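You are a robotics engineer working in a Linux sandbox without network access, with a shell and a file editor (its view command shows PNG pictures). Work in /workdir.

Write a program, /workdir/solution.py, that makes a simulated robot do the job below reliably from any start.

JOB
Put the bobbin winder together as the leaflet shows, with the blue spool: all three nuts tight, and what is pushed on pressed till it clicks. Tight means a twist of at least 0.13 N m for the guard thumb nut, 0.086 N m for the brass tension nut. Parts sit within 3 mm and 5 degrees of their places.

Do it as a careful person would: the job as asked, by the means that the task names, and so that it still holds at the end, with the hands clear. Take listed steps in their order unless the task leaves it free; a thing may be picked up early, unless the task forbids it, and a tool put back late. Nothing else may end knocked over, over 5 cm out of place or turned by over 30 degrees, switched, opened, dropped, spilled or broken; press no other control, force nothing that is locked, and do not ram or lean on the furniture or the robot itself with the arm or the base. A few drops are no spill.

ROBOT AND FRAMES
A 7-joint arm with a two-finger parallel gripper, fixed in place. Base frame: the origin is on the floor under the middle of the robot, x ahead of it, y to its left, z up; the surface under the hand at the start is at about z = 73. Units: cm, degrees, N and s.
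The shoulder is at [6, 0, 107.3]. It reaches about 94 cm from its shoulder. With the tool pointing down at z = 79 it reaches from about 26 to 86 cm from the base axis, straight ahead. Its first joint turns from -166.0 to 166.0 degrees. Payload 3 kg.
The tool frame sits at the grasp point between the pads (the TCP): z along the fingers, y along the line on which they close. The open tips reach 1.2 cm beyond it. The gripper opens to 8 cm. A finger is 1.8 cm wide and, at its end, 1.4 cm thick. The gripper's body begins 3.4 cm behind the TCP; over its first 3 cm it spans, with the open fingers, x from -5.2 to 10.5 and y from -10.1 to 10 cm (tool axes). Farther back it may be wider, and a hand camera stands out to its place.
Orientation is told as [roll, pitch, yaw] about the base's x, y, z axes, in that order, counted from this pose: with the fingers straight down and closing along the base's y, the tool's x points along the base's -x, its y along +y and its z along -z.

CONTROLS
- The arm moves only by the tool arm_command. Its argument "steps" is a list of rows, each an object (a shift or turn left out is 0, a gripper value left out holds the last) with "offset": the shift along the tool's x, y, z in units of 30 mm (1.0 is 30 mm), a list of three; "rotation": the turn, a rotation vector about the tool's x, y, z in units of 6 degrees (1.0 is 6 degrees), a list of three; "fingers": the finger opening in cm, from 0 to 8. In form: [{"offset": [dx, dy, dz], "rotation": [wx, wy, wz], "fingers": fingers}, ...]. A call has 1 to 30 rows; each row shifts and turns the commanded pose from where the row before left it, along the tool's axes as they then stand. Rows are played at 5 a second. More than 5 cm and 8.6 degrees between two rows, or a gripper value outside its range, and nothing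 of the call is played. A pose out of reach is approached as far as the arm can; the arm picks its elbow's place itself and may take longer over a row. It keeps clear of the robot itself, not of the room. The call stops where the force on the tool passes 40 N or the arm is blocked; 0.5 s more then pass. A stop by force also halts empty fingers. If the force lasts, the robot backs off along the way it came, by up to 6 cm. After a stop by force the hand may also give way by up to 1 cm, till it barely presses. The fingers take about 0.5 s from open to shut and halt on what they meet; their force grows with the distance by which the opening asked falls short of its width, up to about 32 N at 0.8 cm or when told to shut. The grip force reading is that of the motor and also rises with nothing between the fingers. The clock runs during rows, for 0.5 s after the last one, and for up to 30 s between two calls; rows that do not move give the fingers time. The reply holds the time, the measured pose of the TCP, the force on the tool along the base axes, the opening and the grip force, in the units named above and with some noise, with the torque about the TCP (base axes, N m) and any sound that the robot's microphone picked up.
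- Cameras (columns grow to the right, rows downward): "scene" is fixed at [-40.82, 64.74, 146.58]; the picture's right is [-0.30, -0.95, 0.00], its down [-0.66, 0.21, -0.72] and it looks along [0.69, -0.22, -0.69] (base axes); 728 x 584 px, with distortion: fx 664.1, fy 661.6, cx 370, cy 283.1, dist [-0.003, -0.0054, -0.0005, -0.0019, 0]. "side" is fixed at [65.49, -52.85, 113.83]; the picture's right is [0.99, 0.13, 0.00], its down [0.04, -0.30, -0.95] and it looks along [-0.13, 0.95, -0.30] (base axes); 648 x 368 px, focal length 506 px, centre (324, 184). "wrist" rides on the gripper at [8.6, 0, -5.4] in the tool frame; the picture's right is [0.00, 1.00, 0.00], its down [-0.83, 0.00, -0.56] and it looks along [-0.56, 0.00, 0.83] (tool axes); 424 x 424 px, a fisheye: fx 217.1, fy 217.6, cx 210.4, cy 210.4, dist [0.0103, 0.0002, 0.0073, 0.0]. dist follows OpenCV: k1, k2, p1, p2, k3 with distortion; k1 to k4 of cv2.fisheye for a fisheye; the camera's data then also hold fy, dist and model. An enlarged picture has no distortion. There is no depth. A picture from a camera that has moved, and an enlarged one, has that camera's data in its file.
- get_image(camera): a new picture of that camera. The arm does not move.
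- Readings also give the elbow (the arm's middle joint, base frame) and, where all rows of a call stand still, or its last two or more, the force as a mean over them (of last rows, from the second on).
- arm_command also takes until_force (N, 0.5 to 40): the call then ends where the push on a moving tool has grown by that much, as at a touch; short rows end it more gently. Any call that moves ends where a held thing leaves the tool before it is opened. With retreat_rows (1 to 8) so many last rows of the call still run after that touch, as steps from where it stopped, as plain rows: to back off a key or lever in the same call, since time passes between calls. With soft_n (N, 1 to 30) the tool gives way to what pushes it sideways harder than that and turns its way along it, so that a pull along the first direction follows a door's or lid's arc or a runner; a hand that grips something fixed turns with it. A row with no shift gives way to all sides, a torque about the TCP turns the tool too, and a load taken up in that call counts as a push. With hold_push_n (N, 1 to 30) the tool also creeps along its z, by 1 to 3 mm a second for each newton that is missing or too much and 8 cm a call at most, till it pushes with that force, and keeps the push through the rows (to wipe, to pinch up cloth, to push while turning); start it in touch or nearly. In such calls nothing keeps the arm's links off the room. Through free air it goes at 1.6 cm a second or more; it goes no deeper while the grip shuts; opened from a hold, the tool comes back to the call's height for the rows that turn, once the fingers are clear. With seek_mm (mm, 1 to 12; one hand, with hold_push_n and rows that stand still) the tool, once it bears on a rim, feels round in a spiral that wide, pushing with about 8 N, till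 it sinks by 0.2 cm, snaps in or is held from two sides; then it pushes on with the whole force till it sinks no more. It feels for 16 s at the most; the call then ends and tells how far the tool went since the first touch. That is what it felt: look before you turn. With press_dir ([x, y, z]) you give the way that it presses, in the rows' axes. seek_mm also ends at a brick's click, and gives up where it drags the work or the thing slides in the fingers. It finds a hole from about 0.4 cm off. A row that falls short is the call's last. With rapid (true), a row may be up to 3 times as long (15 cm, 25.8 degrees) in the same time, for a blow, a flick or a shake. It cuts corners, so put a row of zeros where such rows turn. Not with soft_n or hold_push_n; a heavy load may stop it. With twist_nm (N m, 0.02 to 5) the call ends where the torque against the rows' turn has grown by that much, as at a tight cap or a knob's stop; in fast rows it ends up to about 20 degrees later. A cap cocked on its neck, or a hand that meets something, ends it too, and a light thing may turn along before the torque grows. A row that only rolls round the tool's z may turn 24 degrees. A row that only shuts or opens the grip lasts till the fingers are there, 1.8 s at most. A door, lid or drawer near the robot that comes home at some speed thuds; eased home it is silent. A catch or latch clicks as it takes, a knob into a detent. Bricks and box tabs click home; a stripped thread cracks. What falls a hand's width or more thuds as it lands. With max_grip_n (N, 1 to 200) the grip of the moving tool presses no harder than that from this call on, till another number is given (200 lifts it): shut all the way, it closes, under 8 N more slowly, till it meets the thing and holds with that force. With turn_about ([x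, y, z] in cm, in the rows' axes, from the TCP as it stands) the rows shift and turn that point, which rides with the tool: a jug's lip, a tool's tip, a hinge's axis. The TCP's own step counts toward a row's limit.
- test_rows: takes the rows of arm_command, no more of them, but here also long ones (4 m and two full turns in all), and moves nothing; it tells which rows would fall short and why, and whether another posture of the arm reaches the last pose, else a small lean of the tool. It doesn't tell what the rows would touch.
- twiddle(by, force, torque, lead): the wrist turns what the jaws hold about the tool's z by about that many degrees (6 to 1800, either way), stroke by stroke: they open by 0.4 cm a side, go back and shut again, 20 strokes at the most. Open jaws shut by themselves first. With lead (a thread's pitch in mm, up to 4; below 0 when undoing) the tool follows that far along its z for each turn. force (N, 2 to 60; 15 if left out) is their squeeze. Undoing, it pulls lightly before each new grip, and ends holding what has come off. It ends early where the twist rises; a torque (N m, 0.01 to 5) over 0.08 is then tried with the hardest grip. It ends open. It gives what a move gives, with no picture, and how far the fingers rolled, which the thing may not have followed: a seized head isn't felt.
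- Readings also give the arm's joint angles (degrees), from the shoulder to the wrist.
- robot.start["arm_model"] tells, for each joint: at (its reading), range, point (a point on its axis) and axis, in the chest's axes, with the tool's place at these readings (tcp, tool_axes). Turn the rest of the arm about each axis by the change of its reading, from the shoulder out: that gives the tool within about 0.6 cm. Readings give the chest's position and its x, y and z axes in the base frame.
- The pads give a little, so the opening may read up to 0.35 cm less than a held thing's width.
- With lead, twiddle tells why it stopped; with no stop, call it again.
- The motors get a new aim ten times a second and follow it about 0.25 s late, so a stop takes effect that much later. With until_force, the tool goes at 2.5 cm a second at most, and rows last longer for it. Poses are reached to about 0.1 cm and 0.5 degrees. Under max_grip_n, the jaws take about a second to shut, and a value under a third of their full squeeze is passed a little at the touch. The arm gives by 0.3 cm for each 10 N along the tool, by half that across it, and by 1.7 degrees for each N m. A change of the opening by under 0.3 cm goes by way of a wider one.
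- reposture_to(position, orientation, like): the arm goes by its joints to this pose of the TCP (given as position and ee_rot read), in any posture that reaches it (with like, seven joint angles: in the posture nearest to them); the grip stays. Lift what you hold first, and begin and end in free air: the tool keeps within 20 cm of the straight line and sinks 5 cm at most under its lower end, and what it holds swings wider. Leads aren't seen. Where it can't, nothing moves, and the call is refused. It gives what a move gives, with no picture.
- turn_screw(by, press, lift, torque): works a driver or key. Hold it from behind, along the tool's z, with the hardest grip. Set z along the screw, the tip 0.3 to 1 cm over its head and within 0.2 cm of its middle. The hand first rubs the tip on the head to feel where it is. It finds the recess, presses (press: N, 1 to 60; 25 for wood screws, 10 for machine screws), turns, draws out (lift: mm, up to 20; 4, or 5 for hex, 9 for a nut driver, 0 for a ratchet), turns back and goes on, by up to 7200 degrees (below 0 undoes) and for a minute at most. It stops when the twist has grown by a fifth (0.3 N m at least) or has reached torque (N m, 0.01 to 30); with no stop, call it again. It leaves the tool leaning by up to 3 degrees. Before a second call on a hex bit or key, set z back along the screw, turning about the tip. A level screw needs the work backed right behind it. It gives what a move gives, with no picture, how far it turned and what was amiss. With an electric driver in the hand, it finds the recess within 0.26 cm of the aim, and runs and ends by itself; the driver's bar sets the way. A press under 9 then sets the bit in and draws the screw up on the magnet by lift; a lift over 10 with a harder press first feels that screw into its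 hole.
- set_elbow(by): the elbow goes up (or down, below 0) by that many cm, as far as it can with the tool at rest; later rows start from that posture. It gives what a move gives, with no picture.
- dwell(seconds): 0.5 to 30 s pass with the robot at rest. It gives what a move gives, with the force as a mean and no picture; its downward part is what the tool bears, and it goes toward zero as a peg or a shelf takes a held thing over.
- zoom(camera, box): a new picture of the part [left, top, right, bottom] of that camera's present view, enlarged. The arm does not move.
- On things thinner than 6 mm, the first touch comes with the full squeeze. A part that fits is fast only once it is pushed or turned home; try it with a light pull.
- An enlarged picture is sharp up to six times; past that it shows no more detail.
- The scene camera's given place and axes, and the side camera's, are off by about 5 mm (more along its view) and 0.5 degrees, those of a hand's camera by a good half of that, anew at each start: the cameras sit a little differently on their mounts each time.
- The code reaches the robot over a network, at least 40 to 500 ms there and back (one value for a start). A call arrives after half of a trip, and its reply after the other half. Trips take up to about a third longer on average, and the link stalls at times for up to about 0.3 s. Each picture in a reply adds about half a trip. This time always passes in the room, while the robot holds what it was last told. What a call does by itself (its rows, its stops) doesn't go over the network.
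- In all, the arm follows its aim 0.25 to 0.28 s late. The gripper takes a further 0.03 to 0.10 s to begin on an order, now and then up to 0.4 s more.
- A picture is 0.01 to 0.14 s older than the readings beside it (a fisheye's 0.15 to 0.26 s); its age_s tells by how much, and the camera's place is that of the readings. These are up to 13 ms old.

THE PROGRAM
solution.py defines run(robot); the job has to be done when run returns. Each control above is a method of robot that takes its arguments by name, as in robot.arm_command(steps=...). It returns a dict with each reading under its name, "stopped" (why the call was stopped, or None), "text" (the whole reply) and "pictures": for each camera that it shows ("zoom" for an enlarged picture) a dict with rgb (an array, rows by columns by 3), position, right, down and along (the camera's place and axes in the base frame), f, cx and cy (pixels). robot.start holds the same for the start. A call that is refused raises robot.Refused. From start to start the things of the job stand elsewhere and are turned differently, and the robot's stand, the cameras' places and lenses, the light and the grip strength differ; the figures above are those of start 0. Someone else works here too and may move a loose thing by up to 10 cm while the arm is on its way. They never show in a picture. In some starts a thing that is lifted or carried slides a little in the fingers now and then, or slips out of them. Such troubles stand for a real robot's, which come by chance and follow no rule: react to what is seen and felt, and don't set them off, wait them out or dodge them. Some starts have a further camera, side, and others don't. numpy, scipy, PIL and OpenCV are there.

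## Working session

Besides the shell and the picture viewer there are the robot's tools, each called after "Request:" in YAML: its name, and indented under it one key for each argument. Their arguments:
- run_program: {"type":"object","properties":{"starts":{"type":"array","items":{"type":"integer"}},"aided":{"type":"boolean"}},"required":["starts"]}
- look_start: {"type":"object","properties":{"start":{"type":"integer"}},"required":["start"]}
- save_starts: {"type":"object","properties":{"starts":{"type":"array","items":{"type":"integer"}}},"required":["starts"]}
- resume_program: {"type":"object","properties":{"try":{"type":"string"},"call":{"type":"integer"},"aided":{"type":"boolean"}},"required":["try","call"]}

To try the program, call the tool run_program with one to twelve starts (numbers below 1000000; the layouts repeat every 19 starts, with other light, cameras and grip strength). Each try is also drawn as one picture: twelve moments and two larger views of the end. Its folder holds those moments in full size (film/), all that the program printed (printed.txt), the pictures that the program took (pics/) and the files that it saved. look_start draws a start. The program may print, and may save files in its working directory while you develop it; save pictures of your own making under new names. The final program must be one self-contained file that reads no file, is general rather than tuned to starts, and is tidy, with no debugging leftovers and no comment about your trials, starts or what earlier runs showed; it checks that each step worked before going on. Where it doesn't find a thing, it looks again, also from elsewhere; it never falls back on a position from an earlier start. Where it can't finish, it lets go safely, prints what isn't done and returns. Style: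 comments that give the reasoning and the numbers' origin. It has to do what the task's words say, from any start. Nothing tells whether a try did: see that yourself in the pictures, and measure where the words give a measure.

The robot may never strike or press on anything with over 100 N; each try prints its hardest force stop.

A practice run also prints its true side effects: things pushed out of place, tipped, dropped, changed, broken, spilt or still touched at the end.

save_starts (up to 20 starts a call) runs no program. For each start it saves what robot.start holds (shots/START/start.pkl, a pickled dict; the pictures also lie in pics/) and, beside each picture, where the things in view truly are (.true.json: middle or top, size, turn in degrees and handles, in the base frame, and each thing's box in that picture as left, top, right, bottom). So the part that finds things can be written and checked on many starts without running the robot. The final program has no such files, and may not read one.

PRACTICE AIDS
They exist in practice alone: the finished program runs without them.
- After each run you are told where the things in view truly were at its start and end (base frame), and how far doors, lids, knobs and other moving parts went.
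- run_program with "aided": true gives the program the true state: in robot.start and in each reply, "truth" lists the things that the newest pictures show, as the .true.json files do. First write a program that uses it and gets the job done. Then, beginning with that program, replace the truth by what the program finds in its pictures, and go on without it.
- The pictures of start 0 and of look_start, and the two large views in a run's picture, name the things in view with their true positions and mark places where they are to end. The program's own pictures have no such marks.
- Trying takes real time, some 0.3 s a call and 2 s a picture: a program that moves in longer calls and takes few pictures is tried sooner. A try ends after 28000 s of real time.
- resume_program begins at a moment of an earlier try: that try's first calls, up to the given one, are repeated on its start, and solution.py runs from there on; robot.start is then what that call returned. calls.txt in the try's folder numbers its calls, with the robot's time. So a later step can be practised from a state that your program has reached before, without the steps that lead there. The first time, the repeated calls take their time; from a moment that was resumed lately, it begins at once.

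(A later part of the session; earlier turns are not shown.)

```bash
cd /workdir; ls; wc -l src/*.py; cat dev/build.sh; cat dev/hooks.py; cat src/e_arm.py
```

```text
__pycache__
dev
pics
runs
shots
solution.py
src
start0
   123 src/a_geometry.py
   149 src/b_shapes.py
   273 src/c_vision.py
   164 src/d_things.py
   179 src/e_arm.py
   141 src/f_room.py
   109 src/g_search.py
   281 src/h_parts.py
   340 src/i_plans.py
   242 src/j_scout.py
   286 src/k_hands.py
   256 src/l_job.py
  2543 total
#!/bin/bash
# usage: build.sh [extra files...]
cd /workdir; cat src/*.py "$@" > solution.py; python3 -m py_compile solution.py && wc -l solution.py


# ---- development hooks (not in the final program) ----
import pickle, time, os, sys
from PIL import Image
np.set_printoptions(precision=2, suppress=True, linewidth=200)
_T0 = time.time()
def log(*a):
    with open('log.txt', 'a') as f: f.write(' '.join(str(round(x, 2)) if isinstance(x, float) else str(x) for x in a) + '\n')
_N = [0]
def _wrap_arm():
    call0, look0, init0 = Arm.command, Arm.look, Arm.__init__
    def init(self, robot):
        init0(self, robot)
        pickle.dump({k: v for k, v in robot.start.items() if k != 'pictures'} | {'pictures': {'wrist': robot.start['pictures'].get('wrist')}}, open('start.pkl', 'wb'))
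    def call(self, rows, **a):
        stopped = call0(self, rows, **a); r = self.reading; a = dict(steps=rows, **a); control = 'mv'
        _N[0] += 1
        known = ('stops so far', 't', 'position', 'ee_rot', 'ft_force', 'wrist_torque', 'finger_gap', 'grip_force', 'joint angles', 'elbow', 'chest', 'joints allow')
        extra = [l for l in r['text'].split('\n') if not l.startswith(tuple(k + (':' if k not in ('chest', 'joints allow') else '') for k in known))]
        b = {k: (len(v) if k == 'steps' else (round(v, 2) if isinstance(v, float) else v)) for k, v in a.items()}
        f = [s['fingers'] for s in a.get('steps', []) if 'fingers' in s]
        log('   #%d t=%.0f' % (_N[0], r['t']), control.replace('arm_command', 'mv'), b, ('f=%.2f' % f[0]) if f else '', r['position'], r['ee_rot'], 'F', r['ft_force'], 'gap', r['finger_gap'], r['grip_force'], extra or '')
        return stopped
    def look(self, point, half):
        box = self.lens.box((self.tool * self.lens.mount).local(point), half)
        r = self.robot.zoom(camera='wrist', box=box); p = r['pictures']['zoom']
        _N[0] += 1
        v = View(p, self.lens, self.gap); v.n = _N[0]
        os.makedirs('v', exist_ok=True)
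        pickle.dump(dict(p, rgb=cv2.imencode('.png', p['rgb'])[1], gap=self.gap, point=np.array(point), half=half, truth=r.get('truth'), tag=TAG[0], wood=self.lens.wood,
                         error=(self.lens.error.p, self.lens.error.R), given=(self.lens.given.p, self.lens.given.R)), open('v/%04d.pkl' % _N[0], 'wb'))
        log('   #%d look' % _N[0], TAG[0], np.array(point), half)
        return v
    reaches0 = Arm.reaches
    def reaches(self, poses):
        _N[0] += 1; r = reaches0(self, poses); log('   #%d test' % _N[0], r, poses[-1].p); return r
    Arm.command, Arm.look, Arm.__init__, Arm.reaches = call, look, init, reaches
TAG = ['']
_wrap_arm()

def desc(p): return '%s tilt %.1f yaw %.1f' % (np.round(p.p, 2), p.tilt, p.yaw)
def save_room(room, name='room'):
    P = lambda p: None if p is None else (p.p, p.R)
    pickle.dump(dict(n=_N[0], level=room.level, table=P(room.table), leaflet=P(room.leaflet), body=P(room.body), boards=[P(b) for b in room.boards],
                     loose=[(t.kind.name, P(t.pose), t.lost) for t in room.loose], mounted=[(t.kind.name, P(t.pose)) for t in room.mounted]), open(name + '.pkl', 'wb'))
def save_state(f, done):
    log('STEP', done, STEPS[done].kind.name, 'call', _N[0], 't', f.arm.reading['t'], 'cpu', time.process_time())
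    save_room(f.room, 'room%d' % done)
    L = f.arm.lens
    pickle.dump(dict(given=(L.given.p, L.given.R), error=(L.error.p, L.error.R), wood=L.wood, data=L.data, side=L.side, facing=f.facing, rounds=f.rounds), open('lens.pkl', 'wb'))
# ----------------------------------------------------------------------------------------------
# Moving the arm.
# ----------------------------------------------------------------------------------------------

ROW_SHIFT, ROW_TURN = 4.5, 8.0      # a little under the 5 cm and 8.6 degrees that a row may have
ROWS_A_CALL = 30
# Joint 7 ends at -209 and 119 degrees and reads about azimuth - yaw, so the hand's yaw counted
# from the arm's direction (its twist) can run from -119 to 209. Near the ends the arm swings its elbow aside.
TWIST_RANGE = (-105.0, 195.0)


class Stuck(Exception):
    """An attempt didn't work; the message says why."""


class NoRoom(Stuck):
    """The hand can't go where it was meant to, and hasn't moved."""


class Missing(Stuck):
    """A part has been sought everywhere in vain, so there is no point in another attempt."""


def hand_pose(p, yaw, lean=0.0):
    """The tool pointing down at a yaw; `lean` swings the fingers away from the camera's side."""
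    return Pose(p, turn(Z * yaw) @ TOOL_DOWN @ turn(-Y * lean))


def posture(tool):
    """The arm's stretch from shoulder to wrist and the hand's twist at a pose, with the elbow up.
    The lengths are those in robot.start['arm_model']: upper arm 32.7, forearm 39.3 with its axis 12 degrees off,
    then 8.8 out to joint 7's axis and 20.7 along it to the TCP."""
    hub = tool.p - 20.7 * tool.axis - SHOULDER
    forearm, side = unit(hub), unit(cross(Z, hub))
    for _ in range(3):
        out = unit(forearm - (forearm @ tool.axis) * tool.axis)
        wrist = hub - 8.8 * out
        stretch = norm(wrist)
        droop = np.degrees(np.arccos(np.clip((stretch ** 2 + 39.3 ** 2 - 32.7 ** 2) / (2 * stretch * 39.3), -1, 1)))
        forearm = turn((droop + 12.1) * side) @ wrist / stretch
    return stretch, wrap(bearing(-out @ tool.R), np.mean(TWIST_RANGE))


def twist_and_tilt(tool):
    """A tool's orientation as its turn about itself and the rotation vector of its tilt, both from the arm's direction."""
    R = turn(-Z * azimuth(tool.p)) @ tool.R
    tilt = swing(-Z, R[:, 2])
    return wrap(bearing(-(tilt.T @ R)[:, 0]), posture(tool)[1]), turn_vector(tilt)


def within_reach(tool, spare=0.0):
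    """A quick guess at whether the arm reaches a pose with some cm to spare; test_rows has the last word."""
    return 27.0 < posture(tool)[0] < 32.7 + 39.3 - spare


def easy_twist(tool):
    return TWIST_RANGE[0] <= posture(tool)[1] <= TWIST_RANGE[1]


def between(a, b, share):
    return Pose(a.p + share * (b.p - a.p), turn(share * turn_vector(b.R @ a.R.T)) @ a.R)


def straight(a, b, step=ROW_SHIFT):
    """Poses along the straight way from a to b, without a."""
    count = int(max(norm(b.p - a.p) / step, norm(turn_vector(b.R @ a.R.T)) / ROW_TURN)) + 1
    return [between(a, b, s) for s in np.arange(1, count + 1) / count]


def arc(a, b):
    """Poses from a to b round the robot, turning the hand the way that joint 7 allows."""
    ends = [np.array([azimuth(t.p), radius(t.p), t.p[2], twist, *tilt])
            for t in (a, b) for twist, tilt in [twist_and_tilt(t)]]
    ends[1][0] = wrap(ends[1][0], ends[0][0])

    def at(s):
        direction, r, z, twist, *tilt = ends[0] + s * (ends[1] - ends[0])
        return Pose(flat(SHOULDER) + r * heading(direction) + z * Z,
                    turn(Z * direction) @ turn(tilt) @ turn(Z * twist) @ TOOL_DOWN)

    probes = [at(s) for s in np.linspace(0, 1, 13)]
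    longest = max(max(norm(v.p - u.p) / ROW_SHIFT, norm(turn_vector(v.R @ u.R.T)) / ROW_TURN)
                  for u, v in zip(probes, probes[1:]))
    count = int(12 * longest) + 1
    return [at(s) for s in np.arange(1, count + 1) / count]


def rows_along(start, poses):
    return [{'offset': (before.local(after.p) / 3).round(6).tolist(),
             'rotation': (turn_vector(before.R.T @ after.R) / 6).round(6).tolist()}
            for before, after in zip([start, *poses], poses)]


def tool_pose(reading):
    return Pose(reading['position'],
                Rotation.from_euler('xyz', reading['ee_rot'], degrees=True).as_matrix() @ TOOL_DOWN)


class Arm:
    """The robot's controls in terms of poses, with the newest readings."""

    def __init__(self, robot):
        self.robot, self.reading = robot, robot.start
        self.aim = self.tool            # the pose from which the next row counts, as far as it can be told
        self.lens = Lens(robot.start['pictures']['wrist'], self.tool)
        self.clicked = False

    @property
    def tool(self):
        return tool_pose(self.reading)

    @property
    def gap(self):
        return self.reading['finger_gap']

    def command(self, rows, **options):
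        """Plays rows. Returns why they were stopped, or None."""
        self.reading = self.robot.arm_command(steps=rows, **options)
        heard = ' '.join(line for line in self.reading['text'].splitlines() if 'heard' in line)
        self.clicked = (self.clicked or 'snap' in heard or 'click' in heard) and 'pop' not in heard
        self.aim = self.tool
        return self.reading['stopped']

    def follow(self, poses, fingers=None, rest=0, fingers_from=0, **options):
        """Moves through the poses and stands still for `rest` rows; the fingers move at the row
        `fingers_from`. Returns why it stopped, or None."""
        poses = [*poses, *[poses[-1] if poses else self.aim] * rest]
        for first in range(0, len(poses), ROWS_A_CALL):
            part = poses[first:first + ROWS_A_CALL]
            rows = rows_along(self.aim, part)
            if fingers is not None and first <= fingers_from < first + len(rows):
                rows[fingers_from - first]['fingers'] = float(np.clip(fingers, 0, 8))
            if self.command(rows, **options):
                break
            # The arm scatters by about 0.5 mm round its aim at each move, so only half of a small miss is real.
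            if norm(self.tool.p - part[-1].p) < 0.25 and not {'soft_n', 'hold_push_n'} & set(options):
                self.aim = between(part[-1], self.tool, 0.5)
        return self.reading['stopped']

    def line(self, goal, step=ROW_SHIFT, **options):
        return self.follow(straight(self.aim, goal, step), **options)

    def shut(self, rest=2):
        """Shuts the fingers. The jolt of their touch may stop the call, which leaves them slack."""
        if self.follow([], 0.0, rest):
            self.follow([], 0.0, rest)

    def roll(self, by, **options):
        """Rolls the tool about itself, clockwise as seen from behind, in rows of up to 24 degrees."""
        count = int(abs(by) / 23.9) + 1
        return self.command([{'rotation': [0.0, 0.0, float(by) / count / 6]}] * count, **options)

    def raise_elbow(self):
        """An elbow that has swung aside stays there, and the forearm then comes near the leaflet."""
        hub = self.tool((0, 0, -20.7)) - SHOULDER
        if abs((np.array(self.reading['elbow']) - SHOULDER) @ unit(cross(Z, hub))) > 9.0:
            with contextlib.suppress(self.robot.Refused):
                self.reading = self.robot.set_elbow(by=20)
                self.aim = self.tool

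    def reaches(self, poses):
        """Whether the robot itself finds a way through the poses; a few long rows stand for them."""
        few = poses[::-1][::len(poses) // ROWS_A_CALL + 1][::-1]
        try:
            return 'every row is in reach' in self.robot.test_rows(steps=rows_along(self.aim, few))['text']
        except self.robot.Refused:      # too long to be tested
            return True

    def look(self, point, half):
        """An enlarged wrist picture that shows `half` cm round a point."""
        box = self.lens.box((self.tool * self.lens.mount).local(point), half)
        return View(self.robot.zoom(camera='wrist', box=box)['pictures']['zoom'], self.lens, self.gap)

    def viewpoint(self, point, yaw, lean, distance, off_axis=0.0):
        """The tool's pose at which the camera sees a point `off_axis` degrees above its picture's middle."""
        camera = hand_pose((0, 0, 0), yaw, lean) * self.lens.mount
        return hand_pose(point - camera(distance * turn(X * off_axis) @ Z), yaw, lean)
```

```bash
cd /workdir; cat src/j_scout.py
```

```text
# ----------------------------------------------------------------------------------------------
# Getting about and looking round.
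# ----------------------------------------------------------------------------------------------

CARRY = 8.0         # the fingers and what they hold travel this far over the table, above any loose part
# Rounds over the table: the TCP's radius, height and lean, and the radius and half size of each picture.
# All are higher than the leaflet, which isn't known yet on the first round.
ROUNDS = [(58, 106, -15, [(46, 17), (75, 19)]), (66, 106, -28, [(52, 16), (78, 18)]), (50, 104, -10, [(40, 16), (68, 20)])]


class Scout:
    """Keeps the picture of the room up to date, and takes the hand through it."""

    def __init__(self, robot):
        self.arm, self.room = Arm(robot), Room()
        self.held = None                # a thing whose pose counts from the tool's
        # The scene camera is aimed at the work, which tells where to start looking.
        scene = camera_pose(robot.start['pictures']['scene'])
        self.facing = azimuth(scene.p + scene.axis * (TABLE - scene.p[2]) / scene.axis[2])
        self.rounds = 0

    def bulk(self):
        """Points on all that moves with the tool, in its frame, with the fingers at any opening."""
        load = [self.held.pose(self.held.shape.corners)] if self.held else []
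        return np.vstack([HAND, finger_skin(8.0), finger_skin(2.0), *load])

    def route(self, goal):
        """The legs of a way straight up, round the robot and straight down, no higher than needed; None if
        there is none. The arm lags by 0.25 s, so two still rows keep it from cutting a corner."""
        start, bulk, room = self.arm.aim, self.bulk(), self.room

        def free(pose):
            points = pose(bulk)
            return points[:, 2].min() > room.level + CARRY and room.clearance(points, enough=2.0) >= 1.5

        def lifted(pose, height, widest):
            inward = max(0.0, radius(pose.p) - widest) * heading(azimuth(pose.p))
            return pose.shifted(Z * max(0.0, height - pose.p[2]) - inward)

        for widest, height in itertools.product((np.inf, 60.0), room.level + np.arange(CARRY + 1.5, 40, 2.5)):
            up, over = lifted(start, height, widest), lifted(goal, height, widest)
            # A load is drawn in first, so that it stays over ground where the hand can work.
            inner = lifted(up, height, max(68.0, radius(over.p)) if self.held else np.inf)
            across = arc(up, inner) + arc(inner, over)
            if all(within_reach(pose, -0.2) for pose in across) and all(map(free, [up, *across][::-1])):
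                return straight(start, up) + [up] * 2, across + [over] * 2, straight(over, goal)
        return None

    def go(self, goal, fingers=None, rest=3):
        """Takes the hand to a pose. The fingers change their opening once they are up in free air."""
        legs = self.route(goal)
        if legs is None:
            raise Stuck('there is no free way for the hand')
        up, across, down = legs
        stopped = self.arm.follow(up + across + down, fingers, rest, len(up))
        if stopped or norm(self.arm.tool.p - goal.p) > 1.0:
            raise Stuck(f'the hand did not arrive ({stopped})')
        self.arm.raise_elbow()

    def look(self, point, half, skip=()):
        view = self.arm.look(point, half)
        view.blockers = self.room.solids(skip)
        if self.held and self.held not in skip:
            view.blockers.append((self.held.shape, self.arm.tool * self.held.pose))
        return view

    def face(self, point, distance, twist=0.0, lean=0.0, off_axis=0.0, skip=()):
        """Takes the camera to where it sees a point, as near to the wished stance as the room allows."""
        changes = sorted(itertools.product((0, 25, -25, 55, -55, 90, -90, 135, 180), (0, 12, -12, 25, -25), (1, 1.3)),
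                         key=lambda c: abs(c[0]) / 25 + abs(c[1]) / 12 + 5 * (c[2] - 1))
        bulk, around = self.bulk(), point + np.array([X, -X, Y, -Y]) * 0.8
        for blind in (False, True):
            for more_twist, more_lean, farther in changes:
                pose = self.arm.viewpoint(point, azimuth(point) + twist + more_twist, lean + more_lean,
                                          distance * farther, off_axis)
                eye = (pose * self.arm.lens.mount).p
                hidden = any(shape.hides(at.local(around), at.local(eye)).any() for shape, at in self.room.solids(skip))
                if (within_reach(pose, 1.5) and easy_twist(pose) and (blind or not hidden) and pose(bulk)[:, 2].min() > self.room.level + 12
                        and self.room.clearance(pose(bulk)) > 2.0 and self.route(pose)):
                    return self.go(pose, None if self.held else 8.0, rest=4)
        raise NoRoom('there is no room to look')

    def look_round(self, point, half, distance, stances, skip, off_axis=0.0):
        """Pictures of a point from those of the stances (twist, lean) that the room allows."""
        views = []
        for twist, lean in stances:
            with contextlib.suppress(NoRoom):
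                self.face(point, distance, twist, lean, off_axis, skip)
                views.append(self.look(point, half, skip))
        return views

    def sweep(self):
        """Overlapping pictures of the whole table, from other places each time."""
        r, z, lean, tiles = ROUNDS[self.rounds % len(ROUNDS)]
        directions = self.facing + np.arange(-64, 65, 16) + (0, 6, -6, 3)[self.rounds % 4]
        self.rounds += 1
        if abs(wrap(azimuth(self.arm.tool.p) - directions[-1])) < abs(wrap(azimuth(self.arm.tool.p) - directions[0])):
            directions = directions[::-1]
        views = []
        for direction in directions:
            self.go(hand_pose(flat(SHOULDER) + r * heading(direction) + z * Z, direction, lean), 8.0)
            views += [self.look(flat(SHOULDER) + at * heading(direction) + self.room.level * Z, half) for at, half in tiles]
        return views

    def survey(self):
        """Finds the furniture and the body, calibrates the camera on the body, then finds the parts."""
        room = self.room
        for _ in ROUNDS:
            room.leaflet, room.boards = None, []
            views = self.sweep()
            self.arm.lens.wood = table_tint(views)
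            if find_furniture(room, views, self.facing):
                room.body = find_body(room, views, room.table.p, 60)
                if room.body is not None and self.calibrate():
                    break
        else:
            raise Stuck('the table with the winder is not to be seen')
        fit_furniture(room, views, 0.4)
        self.identify(views, room.table.p, 66)

    def calibrate(self):
        """Looks at the body from all round, since the camera's given place is off by more than a pin's play.
        Says whether all the pictures then agree, which they don't if the body was moved meanwhile."""
        room, pairs = self.room, []
        for twist, lean, distance, off_axis in ((-90, 0, 25, 0), (0, -25, 27, 10), (0, 25, 30, 0), (0, 0, 27, 15),
                                                (90, 0, 25, 0), (180, 0, 25, 0)):
            self.face(room.body.p + Z, distance, twist, lean, off_axis, skip=[BODY])
            pairs.append([self.look(room.body((x, 0, 1)), 6.5, [BODY]) for x in (-5, 5)])
        views = sum(pairs, [])
        rough = calibrate(views, BODY, room.body, (1.0, 0.7, 0.5, 0.3))
        pose = calibrate(views, BODY_TOP, rough, (0.3, 0.2, 0.1, 0.05))
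        log('CAL', pose.p, pose.yaw, agreement(views, BODY_TOP, pose), self.arm.lens.error.p, turn_vector(self.arm.lens.error.R))
        if min(agreement(pair, BODY_TOP, pose)[0] for pair in pairs) < SEEN:
            self.arm.lens.error = Pose()
            return False
        room.body, room.level = pose, pose.p[2] - BODY_HEIGHT
        return True

    def identify(self, views, middle, half, least=LIKELY):
        """Has a close look at each patch in the views that nothing accounts for, and shares out the
        lost things among those that are like them by `least`."""
        room = self.room
        evidence = [Evidence(view, room) for view in views]
        lost = [thing for thing in room.loose if thing.lost]
        kinds = list(dict.fromkeys(thing.kind for thing in lost))
        finds, visited = [], []
        for _ in range(3):      # parts that touch make one patch, so what is left of it gets another look
            patches = [patch for patch in seeds(evidence, room, middle, half)
                       if all(norm(patch[0] - spot) > 1.2 for spot in visited)]
            while patches:
                spot, extent = patches.pop(int(np.argmin([norm(p[0] - self.arm.tool.p) for p in patches])))
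                visited.append(spot)
                with contextlib.suppress(NoRoom):
                    self.face(spot, 22.0)
                TAG[0] = 'seed'
                close = Evidence(self.look(spot, np.clip(extent + 2.0, 3.5, 9.0)), room)
                for results in finds:
                    kind = max(results, key=lambda kind: results[kind][0])
                    close.cover(kind.shape, results[kind][1])
                results = recognise([close, *evidence], room, kinds, spot)
                log('SEED', spot, round(extent, 1), [(k.name, round(float(m), 2), int(p.tilt)) for k, (m, p) in sorted(results.items(), key=lambda r: -r[1][0])[:3]])
                if results and max(mark for mark, _ in results.values()) > LIKELY:
                    finds.append(results)
                    kind = max(results, key=lambda kind: results[kind][0])
                    for item in evidence:
                        item.cover(kind.shape, results[kind][1])
        marks = np.array([[results.get(thing.kind, (0.0,))[0] for results in finds] for thing in lost])
        for row, column in zip(*linear_sum_assignment(marks.reshape(len(lost), -1), maximize=True)):
            thing = lost[row]
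            if marks[row, column] > least:
                thing.seen(finds[column][thing.kind][1])

    def review(self, views, middle, half, least):
        """Gives up the known things that are gone from the views, and looks for the lost ones in them."""
        for thing in self.room.loose:
            if not thing.lost and norm(flat(thing.middle - middle)) < half:
                evidence = [Evidence(view, self.room, [thing]) for view in views if view.inside(view.project(thing.middle))]
                mark = likeness(evidence, thing.kind, thing.pose)
                thing.lost = mark is not None and mark < 0.15
                log('REVIEW', thing.kind.name, mark)
        self.identify(views, middle, half, least)

    def find(self, kind):
        """The nearest loose part of a kind. For a lost one it looks where it last was, then on and behind
        the winder, then, if there is no other, everywhere. A doubtful likeness only counts the second time round."""
        room = self.room
        things = [thing for thing in room.loose if thing.kind is kind]
        looks = [(flat(thing.middle) + Z * room.level, 15.0, ((0, 0), (100, -20)))
                 for thing in things if thing.lost and thing.pose is not None]
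        looks += [(room.body.p, 22.0, ((-80, -10), (45, -25), (170, -10))), (None, 66.0, ())]
        for least, (spot, half, stances) in [*itertools.product((SEEN, LIKELY), looks), (LIKELY, looks[-1])]:
            if not (all if spot is None or least < SEEN else any)(thing.lost for thing in things):
                break
            TAG[0] = 'find'
            if spot is None:
                self.review(self.sweep(), room.table.p, half, least)
            else:
                self.review(self.look_round(spot, half, 34.0, stances, [BODY, *room.mounted]), spot, 1.2 * half, least)
        found = [thing for thing in things if not thing.lost]
        if not found:
            raise Missing(f'the {kind.name} is nowhere to be seen')
        return min(found, key=lambda thing: norm(thing.middle - room.body.p))

    def see_body(self, point):
        """Whether the body still stands where it did, by a picture round a point on it. In its place it
        gives an agreement of 0.6 to 0.8; a fit to the wrong edges gives up to 0.55."""
        room, winder = self.room, self.room.winder()
        TAG[0] = 'body'
        view = self.look(point, 9.0, [BODY, *room.mounted])
        pose = fit([view], winder, room.body, RESTING, 0.25)
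        mark, count = agreement([view], winder, pose)
        log('BODY', pose.p - room.body.p, pose.yaw - room.body.yaw, mark, count)
        if count < 250:     # most of it is hidden, as behind the guard, so what was known is the better guess
            return count < 60 or (mark > 0.5 and norm(pose.p - room.body.p) < 0.2)
        if mark > 0.58:
            room.body = pose
        return mark > 0.58

    def locate_body(self):
        """Finds the body anew, looking past what the hand holds."""
        room = self.room
        for stances in (((0, 0), (100, 0)), ((-60, 0), (170, 0))):
            TAG[0] = 'locate'
            views = self.look_round(room.body.p, 20.0, 36.0, stances, [BODY, *room.mounted], 20.0)
            pose = find_body(room, views, room.body.p, 30, [room.body]) if views else None
            log('NOTE locate', pose and (pose.p - room.body.p, pose.yaw - room.body.yaw))
            if pose is not None:
                room.body = pose
                return

    def check_body(self):
        """A mishap may have shifted the body, and then nothing near it would be recognised."""
        def stands():
            self.face(self.room.body.p, 24.0, skip=[BODY, *self.room.mounted])
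            return self.see_body(self.room.body.p)

        with contextlib.suppress(NoRoom):
            if not stands():
                self.locate_body()
                stands()
```

```bash
cd /workdir; cat src/k_hands.py
```

```text
# ----------------------------------------------------------------------------------------------
# Taking parts, and putting them down or in.
# ----------------------------------------------------------------------------------------------

GIVE = 0.03         # how far the arm gives for each newton along the tool, as the task says


def best_fit(views, shape, starts, freedom, reach):
    """(agreement with the newest view, pose) of the best fit from several starts; the first wins a near tie."""
    fits = [fit(views, shape, start, freedom, reach) for start in starts]
    marks = [agreement(views, shape, pose)[0] for pose in fits]
    best = fits[int(np.argmax(np.array(marks) + 0.03 * (np.arange(len(marks)) == 0)))]
    return agreement(views[-1:], shape, best)[0], best


def rivals(kind, pose):
    """The starts for a close fit. The streaks on polished steel can catch that of a lying part a few
    degrees beside its outline."""
    yaws = (0, -3, 3) if 45 < pose.tilt < 135 else (0,)
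    return [way.turned(Z * yaw, pose(kind.shape.middle)) for way in spins(kind, pose) for yaw in yaws]


class Hands(Scout):

    def ease(self, goal, step=1.0, force=6.0, **options):
        """A careful straight move through what should be free air."""
        stopped = self.arm.line(goal, step, until_force=force, **options)
        if stopped and norm(self.arm.tool.p - goal.p) > 0.35 or self.dropped():
            raise Stuck(f'the hand did not get through ({stopped})')

    def dropped(self):
        return self.held is not None and self.arm.gap < 0.15

    def let_go(self, pushing=0.0):
        """Opens the fingers; the thing is loose from then on. Of a hard push all but 6 N is taken off
        first, so that the fingers don't spring down; taking off more might pull a snap out again."""
        arm, thing = self.arm, self.held
        thing.pose, self.held = arm.tool * thing.pose, None
        self.room.loose.append(thing)
        if pushing > 7.0:
            arm.line(arm.aim.shifted(Z * GIVE * (pushing - 6.0)))
        arm.follow([], max(arm.gap + 0.2, thing.width) + RELEASE, rest=2)

    def measure(self, thing, views):
        """Fits a loose part anew. One that stands flat has a known height, which sharpens the rest."""
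        room, kind, pose = self.room, thing.kind, thing.pose
        footing = min([room.ground(pose.p), *(perch.p[2] for perch in room.perches(kind) if norm(perch.p - pose.p) < 0.5)],
                      key=lambda z: abs(z - pose.p[2]))
        freedom = SETTLING if pose.tilt > 45 and at_rest(kind.shape, pose) else LEANING
        if pose.tilt < 2.5 and abs(footing - pose.p[2]) < 0.2:
            pose, freedom = standing(flat(pose.p) + Z * footing, pose.yaw), RESTING
            del views[:-1]
        mark, pose = best_fit(views, kind.shape, rivals(kind, pose), freedom, 0.3)
        if not kind.reversible and kind.shape is not GUARD:     # only now does a collar, bore or eye tell the ends apart
            other_way = best_fit(views, kind.shape, rivals(kind, flipped(kind.shape, pose)), freedom, 0.3)
            if other_way[0] > mark + 0.1:       # the right end up gains about 0.2
                mark, pose = other_way
        log('MEASURE', kind.name, desc(pose), 'moved', pose.p - thing.pose.p, mark)
        if mark < SEEN:
            del views[:-1]
            mark, pose = recognise([Evidence(views[0], room, [thing])], room, [kind], thing.middle).get(kind, (0.0, None))
            log('RECOGNISE', mark, pose and desc(pose))
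            if mark < LIKELY:
                thing.lost = True
                raise Stuck(f'the {kind.name} is not where it was')
        thing.seen(pose)

    def pick(self, thing, move):
        """Comes down on a part in two stages, looking at each, since it may have been moved meanwhile."""
        arm, room, grip, views = self.arm, self.room, move.grip, []
        thing.pose = move.pose
        _, tool, opening = take(room, thing, grip)
        self.go(tool.shifted(Z * 10), opening, rest=4)
        for next_height, rest in ((4.5, 4), (1.5, 1)):
            TAG[0] = 'pick'
            views.append(self.look(thing.middle, thing.shape.size + 1.0, [thing]))
            self.measure(thing, views)
            taken = take(room, thing, grip, HAND_ROOM / 2)     # or a tight fit would come and go with the noise
            if (taken is None or thing.pose.axis @ move.pose.axis < 0 or norm(taken[1].p - tool.p) > 1.5
                    or norm(turn_vector(taken[1].R @ tool.R.T)) > 15):
                raise Stuck(f'the {thing.kind.name} lies otherwise than it seemed to')
            _, tool, opening = taken
            arm.line(tool.shifted(Z * (arm.aim.p[2] - tool.p[2])), fingers=opening)
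            self.ease(tool.shifted(Z * next_height), 1.5, rest=rest)
        self.ease(tool, 0.5, rest=1)
        if pad_cover(thing, grip, tool) < 0.36:     # a thin part on the ground: feel for the ground
            if arm.line(tool.shifted(-Z * 0.35), 0.05, until_force=2.0):
                arm.line(arm.aim.shifted(Z * 0.08))
        before = arm.tool
        arm.shut()
        width = bare_grip(thing, grip)[1]
        log('GRIP', thing.kind.name, arm.gap, width, arm.reading['grip_force'], 'miss', before.p - tool.p, arm.tool.p - before.p)
        # The pads give by up to 0.35 cm, and a skewed part turns between them.
        if not (0.15 if grip.skew else max(0.15, width - 0.55)) < arm.gap < width + 0.3:
            arm.follow([], opening, rest=2)
            thing.lost = True
            raise Stuck(f'the fingers missed the {thing.kind.name}')
        thing.pose, thing.width = gripped(thing, grip, before), width
        room.loose.remove(thing)
        self.held, thing.fast = thing, False
        self.ease(arm.aim.shifted(Z * 3.0), force=15.0)

    def see_hold(self):
        """Measures how the part sits in the fingers. It may have slid along itself or swung between the pads."""
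        arm, thing = self.arm, self.held
        shape, prior = thing.shape, arm.tool * thing.pose
        TAG[0] = 'hold'
        view = self.look(prior(shape.middle), shape.size + 0.6, [thing])
        line, pivot = arm.tool.R[:, 1], prior(Z * thing.kind.pivot)
        starts = spins(thing.kind, prior)
        starts += [prior.shifted(-Z * by) for by in (0.3, 0.6, 1.0, -0.3)]
        starts += [prior.turned(line * by, pivot) for by in (-20, -10, 10, 20)]
        mark, pose = best_fit([view], shape, starts, FREE, 0.2)
        hold = arm.tool.inverse() * pose
        log('HOLD', thing.kind.name, hold(shape.middle) - thing.pose(shape.middle), turn_vector(swing(thing.pose.axis, hold.axis)), mark)
        if mark < SEEN:
            raise Stuck(f'the {thing.kind.name} is not in the fingers as it should be')
        # One picture tells distance and tilt only about as well as they were known before.
        middle, ray = pose(shape.middle), unit(pose(shape.middle) - view.camera.p)
        farther, tipped = (middle - prior(shape.middle)) @ ray, turn_vector(swing(prior.axis, pose.axis))
        if abs(farther) < 0.3 and norm(tipped) < 4.0:
            pose = pose.turned(-tipped / 2, middle).shifted(-ray * farther / 2)
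        thing.pose = arm.tool.inverse() * pose

    def see_guide(self, place):
        """Corrects a place by a picture of its pin or hole. Says whether that was to be seen."""
        shape, guide = place.guide
        TAG[0] = 'guide'
        view = self.look(place.pose(Z * (place.depth - 0.5)), 7.0 if self.held.kind.symmetry == 1 else 2.5, [BODY])
        view.blockers = [blocker for blocker in view.blockers if blocker[0] is not shape]
        seen = fit([view], shape, guide, (0.3, 0.3, 1e-4, 1e-3, 1e-3, 1e-3), 0.4 if shape is SOCKET else 0.15)
        mark, count = agreement([view], shape, seen)
        log('GUIDE', seen.p - guide.p, mark, count)
        if count < 20 or mark < LIKELY:
            return False
        place.move(Pose(seen.p - guide.p))
        return True

    def placing(self, place, above):
        """The yaw of the best way to put the held part at a place that the arm reaches `above` it too."""
        for yaw, tool in placings(self.room, self.held, self.held.pose, place):
            legs = self.route(tool.shifted(Z * above))
            if legs and self.arm.reaches([*sum(legs, []), tool]):
                return yaw
        raise Stuck(f'the {self.held.kind.name} cannot be brought to its place as it is held')

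    def tool_for(self, place, yaw):
        return place.turned(self.held, yaw) * self.held.pose.inverse()

    def line_up(self, place):
        """Brings the held part to just over its pin or hole. Both are measured from one stance, so what
        is left of the camera's error cancels. Returns the part's pose when home."""
        arm, room, thing = self.arm, self.room, self.held
        # The camera looks past the part's edge at about 50 degrees.
        low = place.depth + 1.0 + 0.8 * min(thing.shape.radius, 2.5)
        high = max(low, room.ceiling + 1.5 - thing.shape.lowest(place.pose))

        def approach():
            yaw = self.placing(place, high)
            self.go(self.tool_for(place, yaw).shifted(Z * high), rest=4)
            return yaw, place.body is None or self.see_body(place.pose.p)

        yaw, stands = approach()
        if not stands:
            self.locate_body()
            place.follow(room.body)
            yaw, stands = approach()
        if place.body is not None:
            place.follow(room.body)
        self.ease(self.tool_for(place, yaw).shifted(Z * low), 1.5, rest=4)
        if not self.see_guide(place) and not stands:
            raise Stuck('the winder is not to be seen')
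        self.see_hold()
        # The part's turn about itself is only known now, and a swung part needs the hand elsewhere.
        tools = dict(placings(room, thing, thing.pose, place))
        yaw = min(tools, key=lambda yaw: norm(turn_vector(tools[yaw].R @ arm.tool.R.T)), default=None)
        if yaw is None or norm(turn_vector(tools[yaw].R @ arm.tool.R.T)) > 25:
            raise Stuck(f'the {thing.kind.name} sits otherwise in the fingers than it should')
        home = place.turned(thing, yaw)
        arm.line(tools[yaw].shifted(home.axis * low))
        for above in (1.0, 0.4, 0.3, 0.2):      # each move scatters anew, so a poor one is made again
            goal = tools[yaw].shifted(home.axis * (place.depth + above))
            self.ease(goal, rest=2)
            if above < 1.0 and norm(flat(arm.tool.p - goal.p)) < 0.08:
                break
        log('MISS', (arm.tool * thing.pose).p - home(Z * (place.depth + 0.3)))
        return home

    def height(self, home):
        """How far the held part is from home, by the arm's readings."""
        return home.local((self.arm.tool * self.held.pose).p)[2]

    def push(self, home, force, rows=8, **options):
        self.arm.follow([], rest=rows, hold_push_n=force, press_dir=(-home.axis @ self.arm.tool.R).round(4).tolist(), **options)
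        log('PUSH', force, self.held and self.height(home))
        if self.dropped():
            raise Stuck(f'the {self.held.kind.name} slipped out')

    def enter(self, home, depth, caught, end):
        """Slides the held part down to `end` above home, giving way sideways so that the chamfer guides it.
        Says whether it got below the height `caught`."""
        arm = self.arm

        def slide():
            goal = arm.aim.shifted(home.axis * (end - self.height(home)))
            arm.line(goal, 0.1 if depth < 2 else 0.2, until_force=3.0, soft_n=2.0)
            log('SLIDE', self.height(home))
            return self.height(home) < caught

        if slide():
            return True
        self.push(home, 4.0, soft_n=2.0)
        if self.height(home) > caught:
            self.push(home, 4.0, 2, seek_mm=3.0)
        return self.height(home) < caught and (self.height(home) < end + 1.0 or slide())

    def thread(self, place, caught, end):
        """Gets the held part onto its pin or into its hole; returns its pose when home."""
        for tries_left in (2, 1, 0):
            try:
                home = self.line_up(place)
                if self.enter(home, place.depth, caught, end):
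                    return home
                self.ease(self.arm.aim.shifted(Z * 2.0), force=15.0)
                raise Stuck(f'the {self.held.kind.name} does not go in')
            except Stuck as why:
                log('THREAD', why)
                if not tries_left or self.dropped():
                    raise

    def set_down(self, place, rough):
        """Puts the held part where the hand can take it anew."""
        arm, thing = self.arm, self.held
        if place.depth:     # let go above the ridge that would snap it in
            home = self.thread(place, place.depth - CHAMFER, 0.45)
            self.let_go()
            thing.pose = Pose(home(Z * 0.1), swing(thing.pose.axis, Z) @ thing.pose.R)
        else:
            yaw = self.placing(place, 3.0)
            self.go(self.tool_for(place, yaw).shifted(Z * 3.0), rest=4)
            if not rough:
                with contextlib.suppress(Stuck):
                    self.see_hold()
            self.lower(self.tool_for(place, yaw))
            if not rough:
                thing.pose = standing(flat(thing.pose.p) + Z * place.pose.p[2], thing.pose.yaw)
        self.ease(arm.aim.shifted(Z * 4.0), 1.5)

    def lower(self, tool):
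        """Goes down to where the held part should touch the ground, on till it does, and lets go."""
        arm, thing = self.arm, self.held
        arm.line(tool.shifted(Z * (arm.aim.p[2] - tool.p[2])))
        if not arm.line(tool.shifted(Z * 0.5), 0.5, until_force=2.5):
            arm.line(tool.shifted(-Z * 1.0), 0.1, until_force=2.5)
        self.let_go()
        thing.lost = False

    def nudge(self, thing):
        """Slides a part that no grip reaches out of its corner."""
        for start, end in nudges(self.room, thing):
            legs = self.route(start.shifted(Z * 8))
            if legs and self.arm.reaches([*sum(legs, []), start, end]):
                log('NOTE nudge', thing.kind.name, desc(thing.pose), 'from', desc(start), 'by', end.p - start.p)
                self.go(start.shifted(Z * 8), 0.0)
                self.ease(start.shifted(Z * 1.0), force=4.0)
                self.ease(start, 0.2, 4.0)
                self.arm.line(end, 0.4, until_force=5.0)
                self.arm.line(self.arm.aim.shifted(unit(start.p - end.p) * 0.3))
                thing.pose, thing.lost = thing.pose.shifted(end.p - start.p), True
                return self.ease(self.arm.aim.shifted(Z * 5.0), 1.5)

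    def put_aside(self):
        """Frees the hand of a part that could not be fitted, on the nearest open spot."""
        arm, room, thing = self.arm, self.room, self.held
        with supposing(thing, arm.tool * thing.pose):
            places = nearer_rests(room, thing)
        for place in places:
            with contextlib.suppress(Stuck):
                self.set_down(place, True)
            if self.held is None or self.dropped():
                break
        if self.held:
            self.let_go()
        thing.lost = True
```

```bash
cd /workdir; cat src/l_job.py
```

```text
# ----------------------------------------------------------------------------------------------
# The job.
# ----------------------------------------------------------------------------------------------

PITCH = 0.1         # the nuts' lead: they sink 0.62 cm in 6.2 turns
ATTEMPTS = 20       # for each step, counting the times that a part is set down for a better grip


class Fitter(Hands):

    def press(self, home):
        """Pushes harder and harder till the part clicks; the snaps take 3 to 14 N. Returns the last push."""
        last = 0.0
        for force in (4.0, 7.0, 10.0, 13.0, 16.0, 20.0):
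            for _ in range(4):
                if self.arm.clicked:
                    return last
                before, last = self.height(home), force
                self.push(home, force, soft_n=2.0)
                if before - self.height(home) < 0.12:
                    break
        return last

    def free_twists(self, nut, home):
        """The ends of the widest turn that the hand has room for over a nut."""
        hand = np.vstack([HAND, finger_skin(nut.kind.width + RELEASE) - 0.3 * Z])
        twists = np.arange(-100, 191, 10)
        free = [self.room.clearance(self.over(nut, home, twist, 0.0)(hand), [nut], 0.5) > 0.25 for twist in twists]
        runs = [[twist for twist, _ in run] for room, run in itertools.groupby(zip(twists, free), lambda t: t[1]) if room]
        widest = max(runs, key=len, default=[0])
        if widest[-1] - widest[0] < 80:
            raise Stuck('there is no room to turn the nut')
        return widest[0], widest[-1]

    @staticmethod
    def over(nut, home, twist, height):
        return hand_pose(home(Z * (height + nut.kind.tips + TIP)), azimuth(home.p) + twist)

    def screw(self, nut, home, torque):
        """Runs a nut down stroke by stroke, with the hand centred on the stud, and tightens it."""
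        arm, (last, first) = self.arm, self.free_twists(nut, home)
        height = max(0.0, home.local(nut.pose.p)[2] - 0.1)

        def twist():
            return wrap(arm.tool.yaw - 180 - azimuth(home.p), (first + last) / 2)

        def regrip():
            arm.follow([], nut.kind.width + RELEASE, rest=1)
            arm.line(self.over(nut, home, twist(), height))
            arm.roll(twist() - first)
            self.ease(self.over(nut, home, first, height), rest=1)
            arm.shut(1)
            if abs(arm.gap - nut.kind.width) > 0.55:
                raise Stuck('the nut is not on its stud')

        turned = 0.0
        while turned < 10 * 360:
            regrip()
            stopped = arm.roll(first - last, twist_nm=0.05)
            log('STROKE', turned, twist(), height, arm.reading['wrist_torque'], stopped)
            turned += max(first - twist(), 30.0)
            height = max(0.0, height - PITCH * (first - twist()) / 360)
            if stopped and twist() - last < 80:
                regrip()
            if stopped and self.tighten(torque):
                break
        else:
            nut.flip()      # its thread only catches from the collar's side
            raise Stuck('the nut does not get tight')
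        arm.follow([], nut.kind.width + RELEASE, rest=2)

    def tighten(self, torque):
        """Turns on in steps of 5 degrees, each worth about 0.04 N m, till the wrist has felt well over the
        torque asked for. One reading scatters by 0.04 N m, so means are taken. Weak fingers slip before
        that, and then the hardest that they turned counts. Says False if the nut still runs free."""
        felt, hardest = [], 0.0
        while len(felt) < (16 if hardest > 0.05 else 10) and hardest < torque + 0.07:
            self.arm.roll(5.0)
            felt.append(self.arm.reading['wrist_torque'][2])
            hardest = max(hardest, sum(felt[-3:]) / 3)
        log('TIGHTEN', felt)
        return hardest >= torque + 0.07 or np.convolve(felt, np.ones(5) / 5).max() > torque + 0.02

    def see_seat(self, thing, step, home):
        """How far a part that was let go stands above its seat. Raises Stuck if it isn't on its pin at all."""
        shape = thing.shape
        TAG[0] = 'seat'
        view = self.look(home(shape.middle), shape.size + 1.2, [thing])
        starts = [home.shifted(home.axis * height) for height in np.arange(0, step.depth + step.short + 0.2, 0.3)]
        mark, pose = best_fit([view], shape, starts, (0.03, 0.03, 1.0, 1e-3, 1e-3, 20.0), 0.2)
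        log('SEAT', thing.kind.name, home.local(pose.p), wrap(pose.yaw - home.yaw), mark)
        thing.pose, thing.lost = pose, mark < SEEN or home.local(pose.p)[2] < -0.25     # that is the part under it
        if thing.lost:
            raise Stuck(f'the {thing.kind.name} is not on its pin')
        return home.local(pose.p)[2]

    def see_closely(self, thing, height, half, starts, freedom):
        """Measures a part on the winder from two sides, by pictures round the point at a height on its
        axis. Returns their agreement."""
        point, views = thing.pose(Z * height), []
        for twist in (0, 90):
            self.face(point, 18.0, twist, skip=[thing])
            TAG[0] = 'close'
            views.append(self.look(point, half, [thing]))
        thing.pose = best_fit(views, thing.shape, starts, freedom, 0.2)[1]
        log('NOTE close', thing.kind.name, desc(thing.pose), [round(agreement([v], thing.shape, thing.pose)[0], 2) for v in views])
        return np.mean([agreement([view], thing.shape, thing.pose)[0] for view in views])

    def seek_on_pin(self, thing, step):
        """A part that is lost near its pin may have fallen onto it, where the search takes it for a fitting."""
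        last, home, length = thing.pose, self.room.body * step.seat, step.depth + step.short
        starts = [home.shifted(Z * height) for height in np.arange(0, length, 0.3)]
        starts += [starts[-1].turned(15 * heading(a)) for a in range(0, 360, 60)]       # cocked on the pin's tip
        thing.pose = home
        with contextlib.suppress(NoRoom):
            mark = self.see_closely(thing, thing.shape.middle[2] + length / 2, thing.shape.size + length / 2 + 0.5,
                                    starts, (0.1, 0.1, 1.0, 3.0, 3.0, 20.0))
            thing.lost = mark < 0.53 or thing.pose.p[2] < home.p[2] - 0.25      # the bare fittings give up to 0.46
        if thing.lost:
            thing.pose = last

    def square(self, post, home, tool):
        """Turns the post in its hole till its eye faces as the leaflet shows. `tool` is where it was let go."""
        arm = self.arm
        for tries_left in (3, 2, 1, 0):
            self.see_closely(post, 3.3, 2.5, [post.pose.turned(Z * by) for by in (0, -6, 6)], (0.1, 0.1, 0.1, 1e-3, 1e-3, 20.0))
            wrong = wrap(post.pose.yaw - self.room.body.yaw, 0.0, 180.0)
            log('NOTE post off by', wrong)
            if abs(wrong) < 2.0 or not tries_left:
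                return
            self.go(tool.shifted(Z * 4.5), post.width + 1.6)
            self.ease(tool, rest=1)
            arm.shut(1)
            arm.line(arm.aim.turned(-Z * wrong, home.p), twist_nm=0.2, rest=2)
            self.push(home, 4.0, 4, soft_n=2.0)
            arm.follow([], post.width + RELEASE, rest=2)
            self.ease(tool.shifted(Z * 4.5), 1.5)
            post.pose = post.pose.turned(-Z * wrong)

    def mount(self, step):
        arm, thing = self.arm, self.held
        arm.clicked = False
        home = self.thread(seat(self.room, step), step.caught, 0.0 if step.short else -0.3)
        if not step.clicks and (step.torque or self.height(home) > 0.25):
            self.push(home, 4.0, soft_n=2.0)
        self.let_go(self.press(home) if step.clicks else 0.0)
        thing.fast = arm.clicked
        self.finish(thing, step, home * Pose(-Z * step.short))

    def screw_on(self, nut, step):
        """Goes back to a nut whose thread has caught."""
        home = self.room.body * step.seat
        tool = self.over(nut, home, self.free_twists(nut, home)[1], home.local(nut.pose.p)[2])
        self.go(tool.shifted(Z * 4.5), nut.kind.width + RELEASE)
        self.ease(tool, rest=1)
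        self.finish(nut, step, home)

    def finish(self, thing, step, home):
        """With the fingers open round a part on its pin: tightens a nut, backs off and checks the result."""
        if step.torque:
            self.screw(thing, home, step.torque)
            thing.fast = True
        tool = self.arm.aim
        self.ease(tool.shifted(Z * 4.5), 1.5, rest=4)
        if abs(self.see_seat(thing, step, home)) > 0.2:
            raise Stuck(f'the {thing.kind.name} is not down on its seat')
        if step.clicks and not thing.fast:
            if thing.kind.reversible:   # it slid home without a snap, which it only has at its foot
                thing.flip()
                thing.either_way = False
            raise Stuck(f'the {thing.kind.name} did not click')
        if thing.shape is POST:
            self.square(thing, home, tool)
        if thing.shape is SPOOL_PIN:    # three parts go over its tip, 9 cm up, so its lean matters
            self.see_closely(thing, 4.7, 5.0, [thing.pose], (0.3, 0.3, 0.1, 3.0, 3.0, 1e-3))
        self.room.fix(thing, step)

    def within_range(self, move):
        """Whether the robot itself finds the poses of a move."""
        legs = self.route(move.tool.shifted(Z * 10))
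        onward = arc(move.tool.shifted(Z * 10), move.there.shifted(Z * 8))
        return legs is not None and self.arm.reaches([*sum(legs, []), move.tool]) and \
            self.arm.reaches([*sum(legs, [])[3::4], *onward[3::4], move.there])

    def seated(self, thing, step, within=0.2):
        """Whether a part that is out of the fingers sits on its seat, or `within` some cm of it."""
        home, symmetry = self.room.body * step.seat, thing.kind.symmetry
        tilt = min(thing.pose.tilt, 180 - thing.pose.tilt) if thing.kind.reversible else thing.pose.tilt
        return (norm(thing.middle - home(thing.shape.middle)) < within and tilt < 15 * within
                and not (symmetry and abs(wrap(thing.pose.yaw - home.yaw, 0.0, 360 / symmetry)) > 3.0))

    def do(self, step):
        regripped = baffled = False
        for attempts_left in range(ATTEMPTS)[::-1]:
            try:
                lost = [thing for thing in self.room.loose if thing.kind is step.kind and thing.lost and thing.pose is not None]
                if lost:
                    self.check_body()
                for thing in lost:
                    if norm(flat(thing.middle - self.room.body(step.seat.p))) < 8.0:
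                        self.seek_on_pin(thing, step)
                thing = self.find(step.kind)
                if self.seated(thing, step) and (thing.fast or not (step.clicks or step.torque)):
                    return self.room.fix(thing, step)
                if step.torque and self.seated(thing, step, 0.45):      # a pull would lift the winder
                    return self.screw_on(thing, step)
                move = best_move(self.room, thing, step, regripped, self.within_range)
                if move is None:
                    if baffled:
                        self.nudge(thing)
                    baffled, thing.lost = True, True        # so that it is looked at afresh
                    raise Stuck(f'there is no way to take the {step.kind.name} as it lies')
                log('MOVE', step.kind.name, desc(move.pose), 'r', radius(move.pose.p), move.grip.way.band, tuple(move.grip)[1:], move.place and desc(move.place.pose))
                self.pick(thing, move)
                if move.place is None:
                    return self.mount(step)
                self.set_down(move.place, move.grip.rough)
                regripped, thing.lost = True, move.grip.rough
            except Stuck as why:
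                log('STUCK', why)
                self.recover()
                if isinstance(why, Missing) or not attempts_left:
                    raise
        raise Stuck(f'the {step.kind.name} never came to lie so that it could be fitted')

    def recover(self):
        """Leaves the hand empty and off the work after an attempt that failed."""
        arm, thing = self.arm, self.held
        arm.follow([], rest=3)
        if self.dropped():
            self.let_go()
            thing.lost, thing.either_way = True, thing.kind.reversible
        elif thing:
            self.put_aside()
        elif arm.reading['grip_force'] > 5.0:
            arm.follow([], arm.gap + 1.0, rest=2)

    def park(self):
        """Takes the hand up and back from the table."""
        direction = azimuth(self.arm.tool.p)
        self.go(hand_pose(flat(SHOULDER) + 50 * heading(direction) + Z * (self.room.level + 32), direction), 8.0)


def run(robot):
    fitter, done = Fitter(robot), 0
    try:
        fitter.survey()
        for step in STEPS:
            save_state(fitter, done)
            fitter.do(step)
            done += 1
        print('The bobbin winder is put together.')
    except Stuck as why:
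        print(f'Stopped because {why}. Not fitted: ' + ', '.join(step.kind.name for step in STEPS[done:]) + '.')
    with contextlib.suppress(Stuck):
        fitter.park()
```

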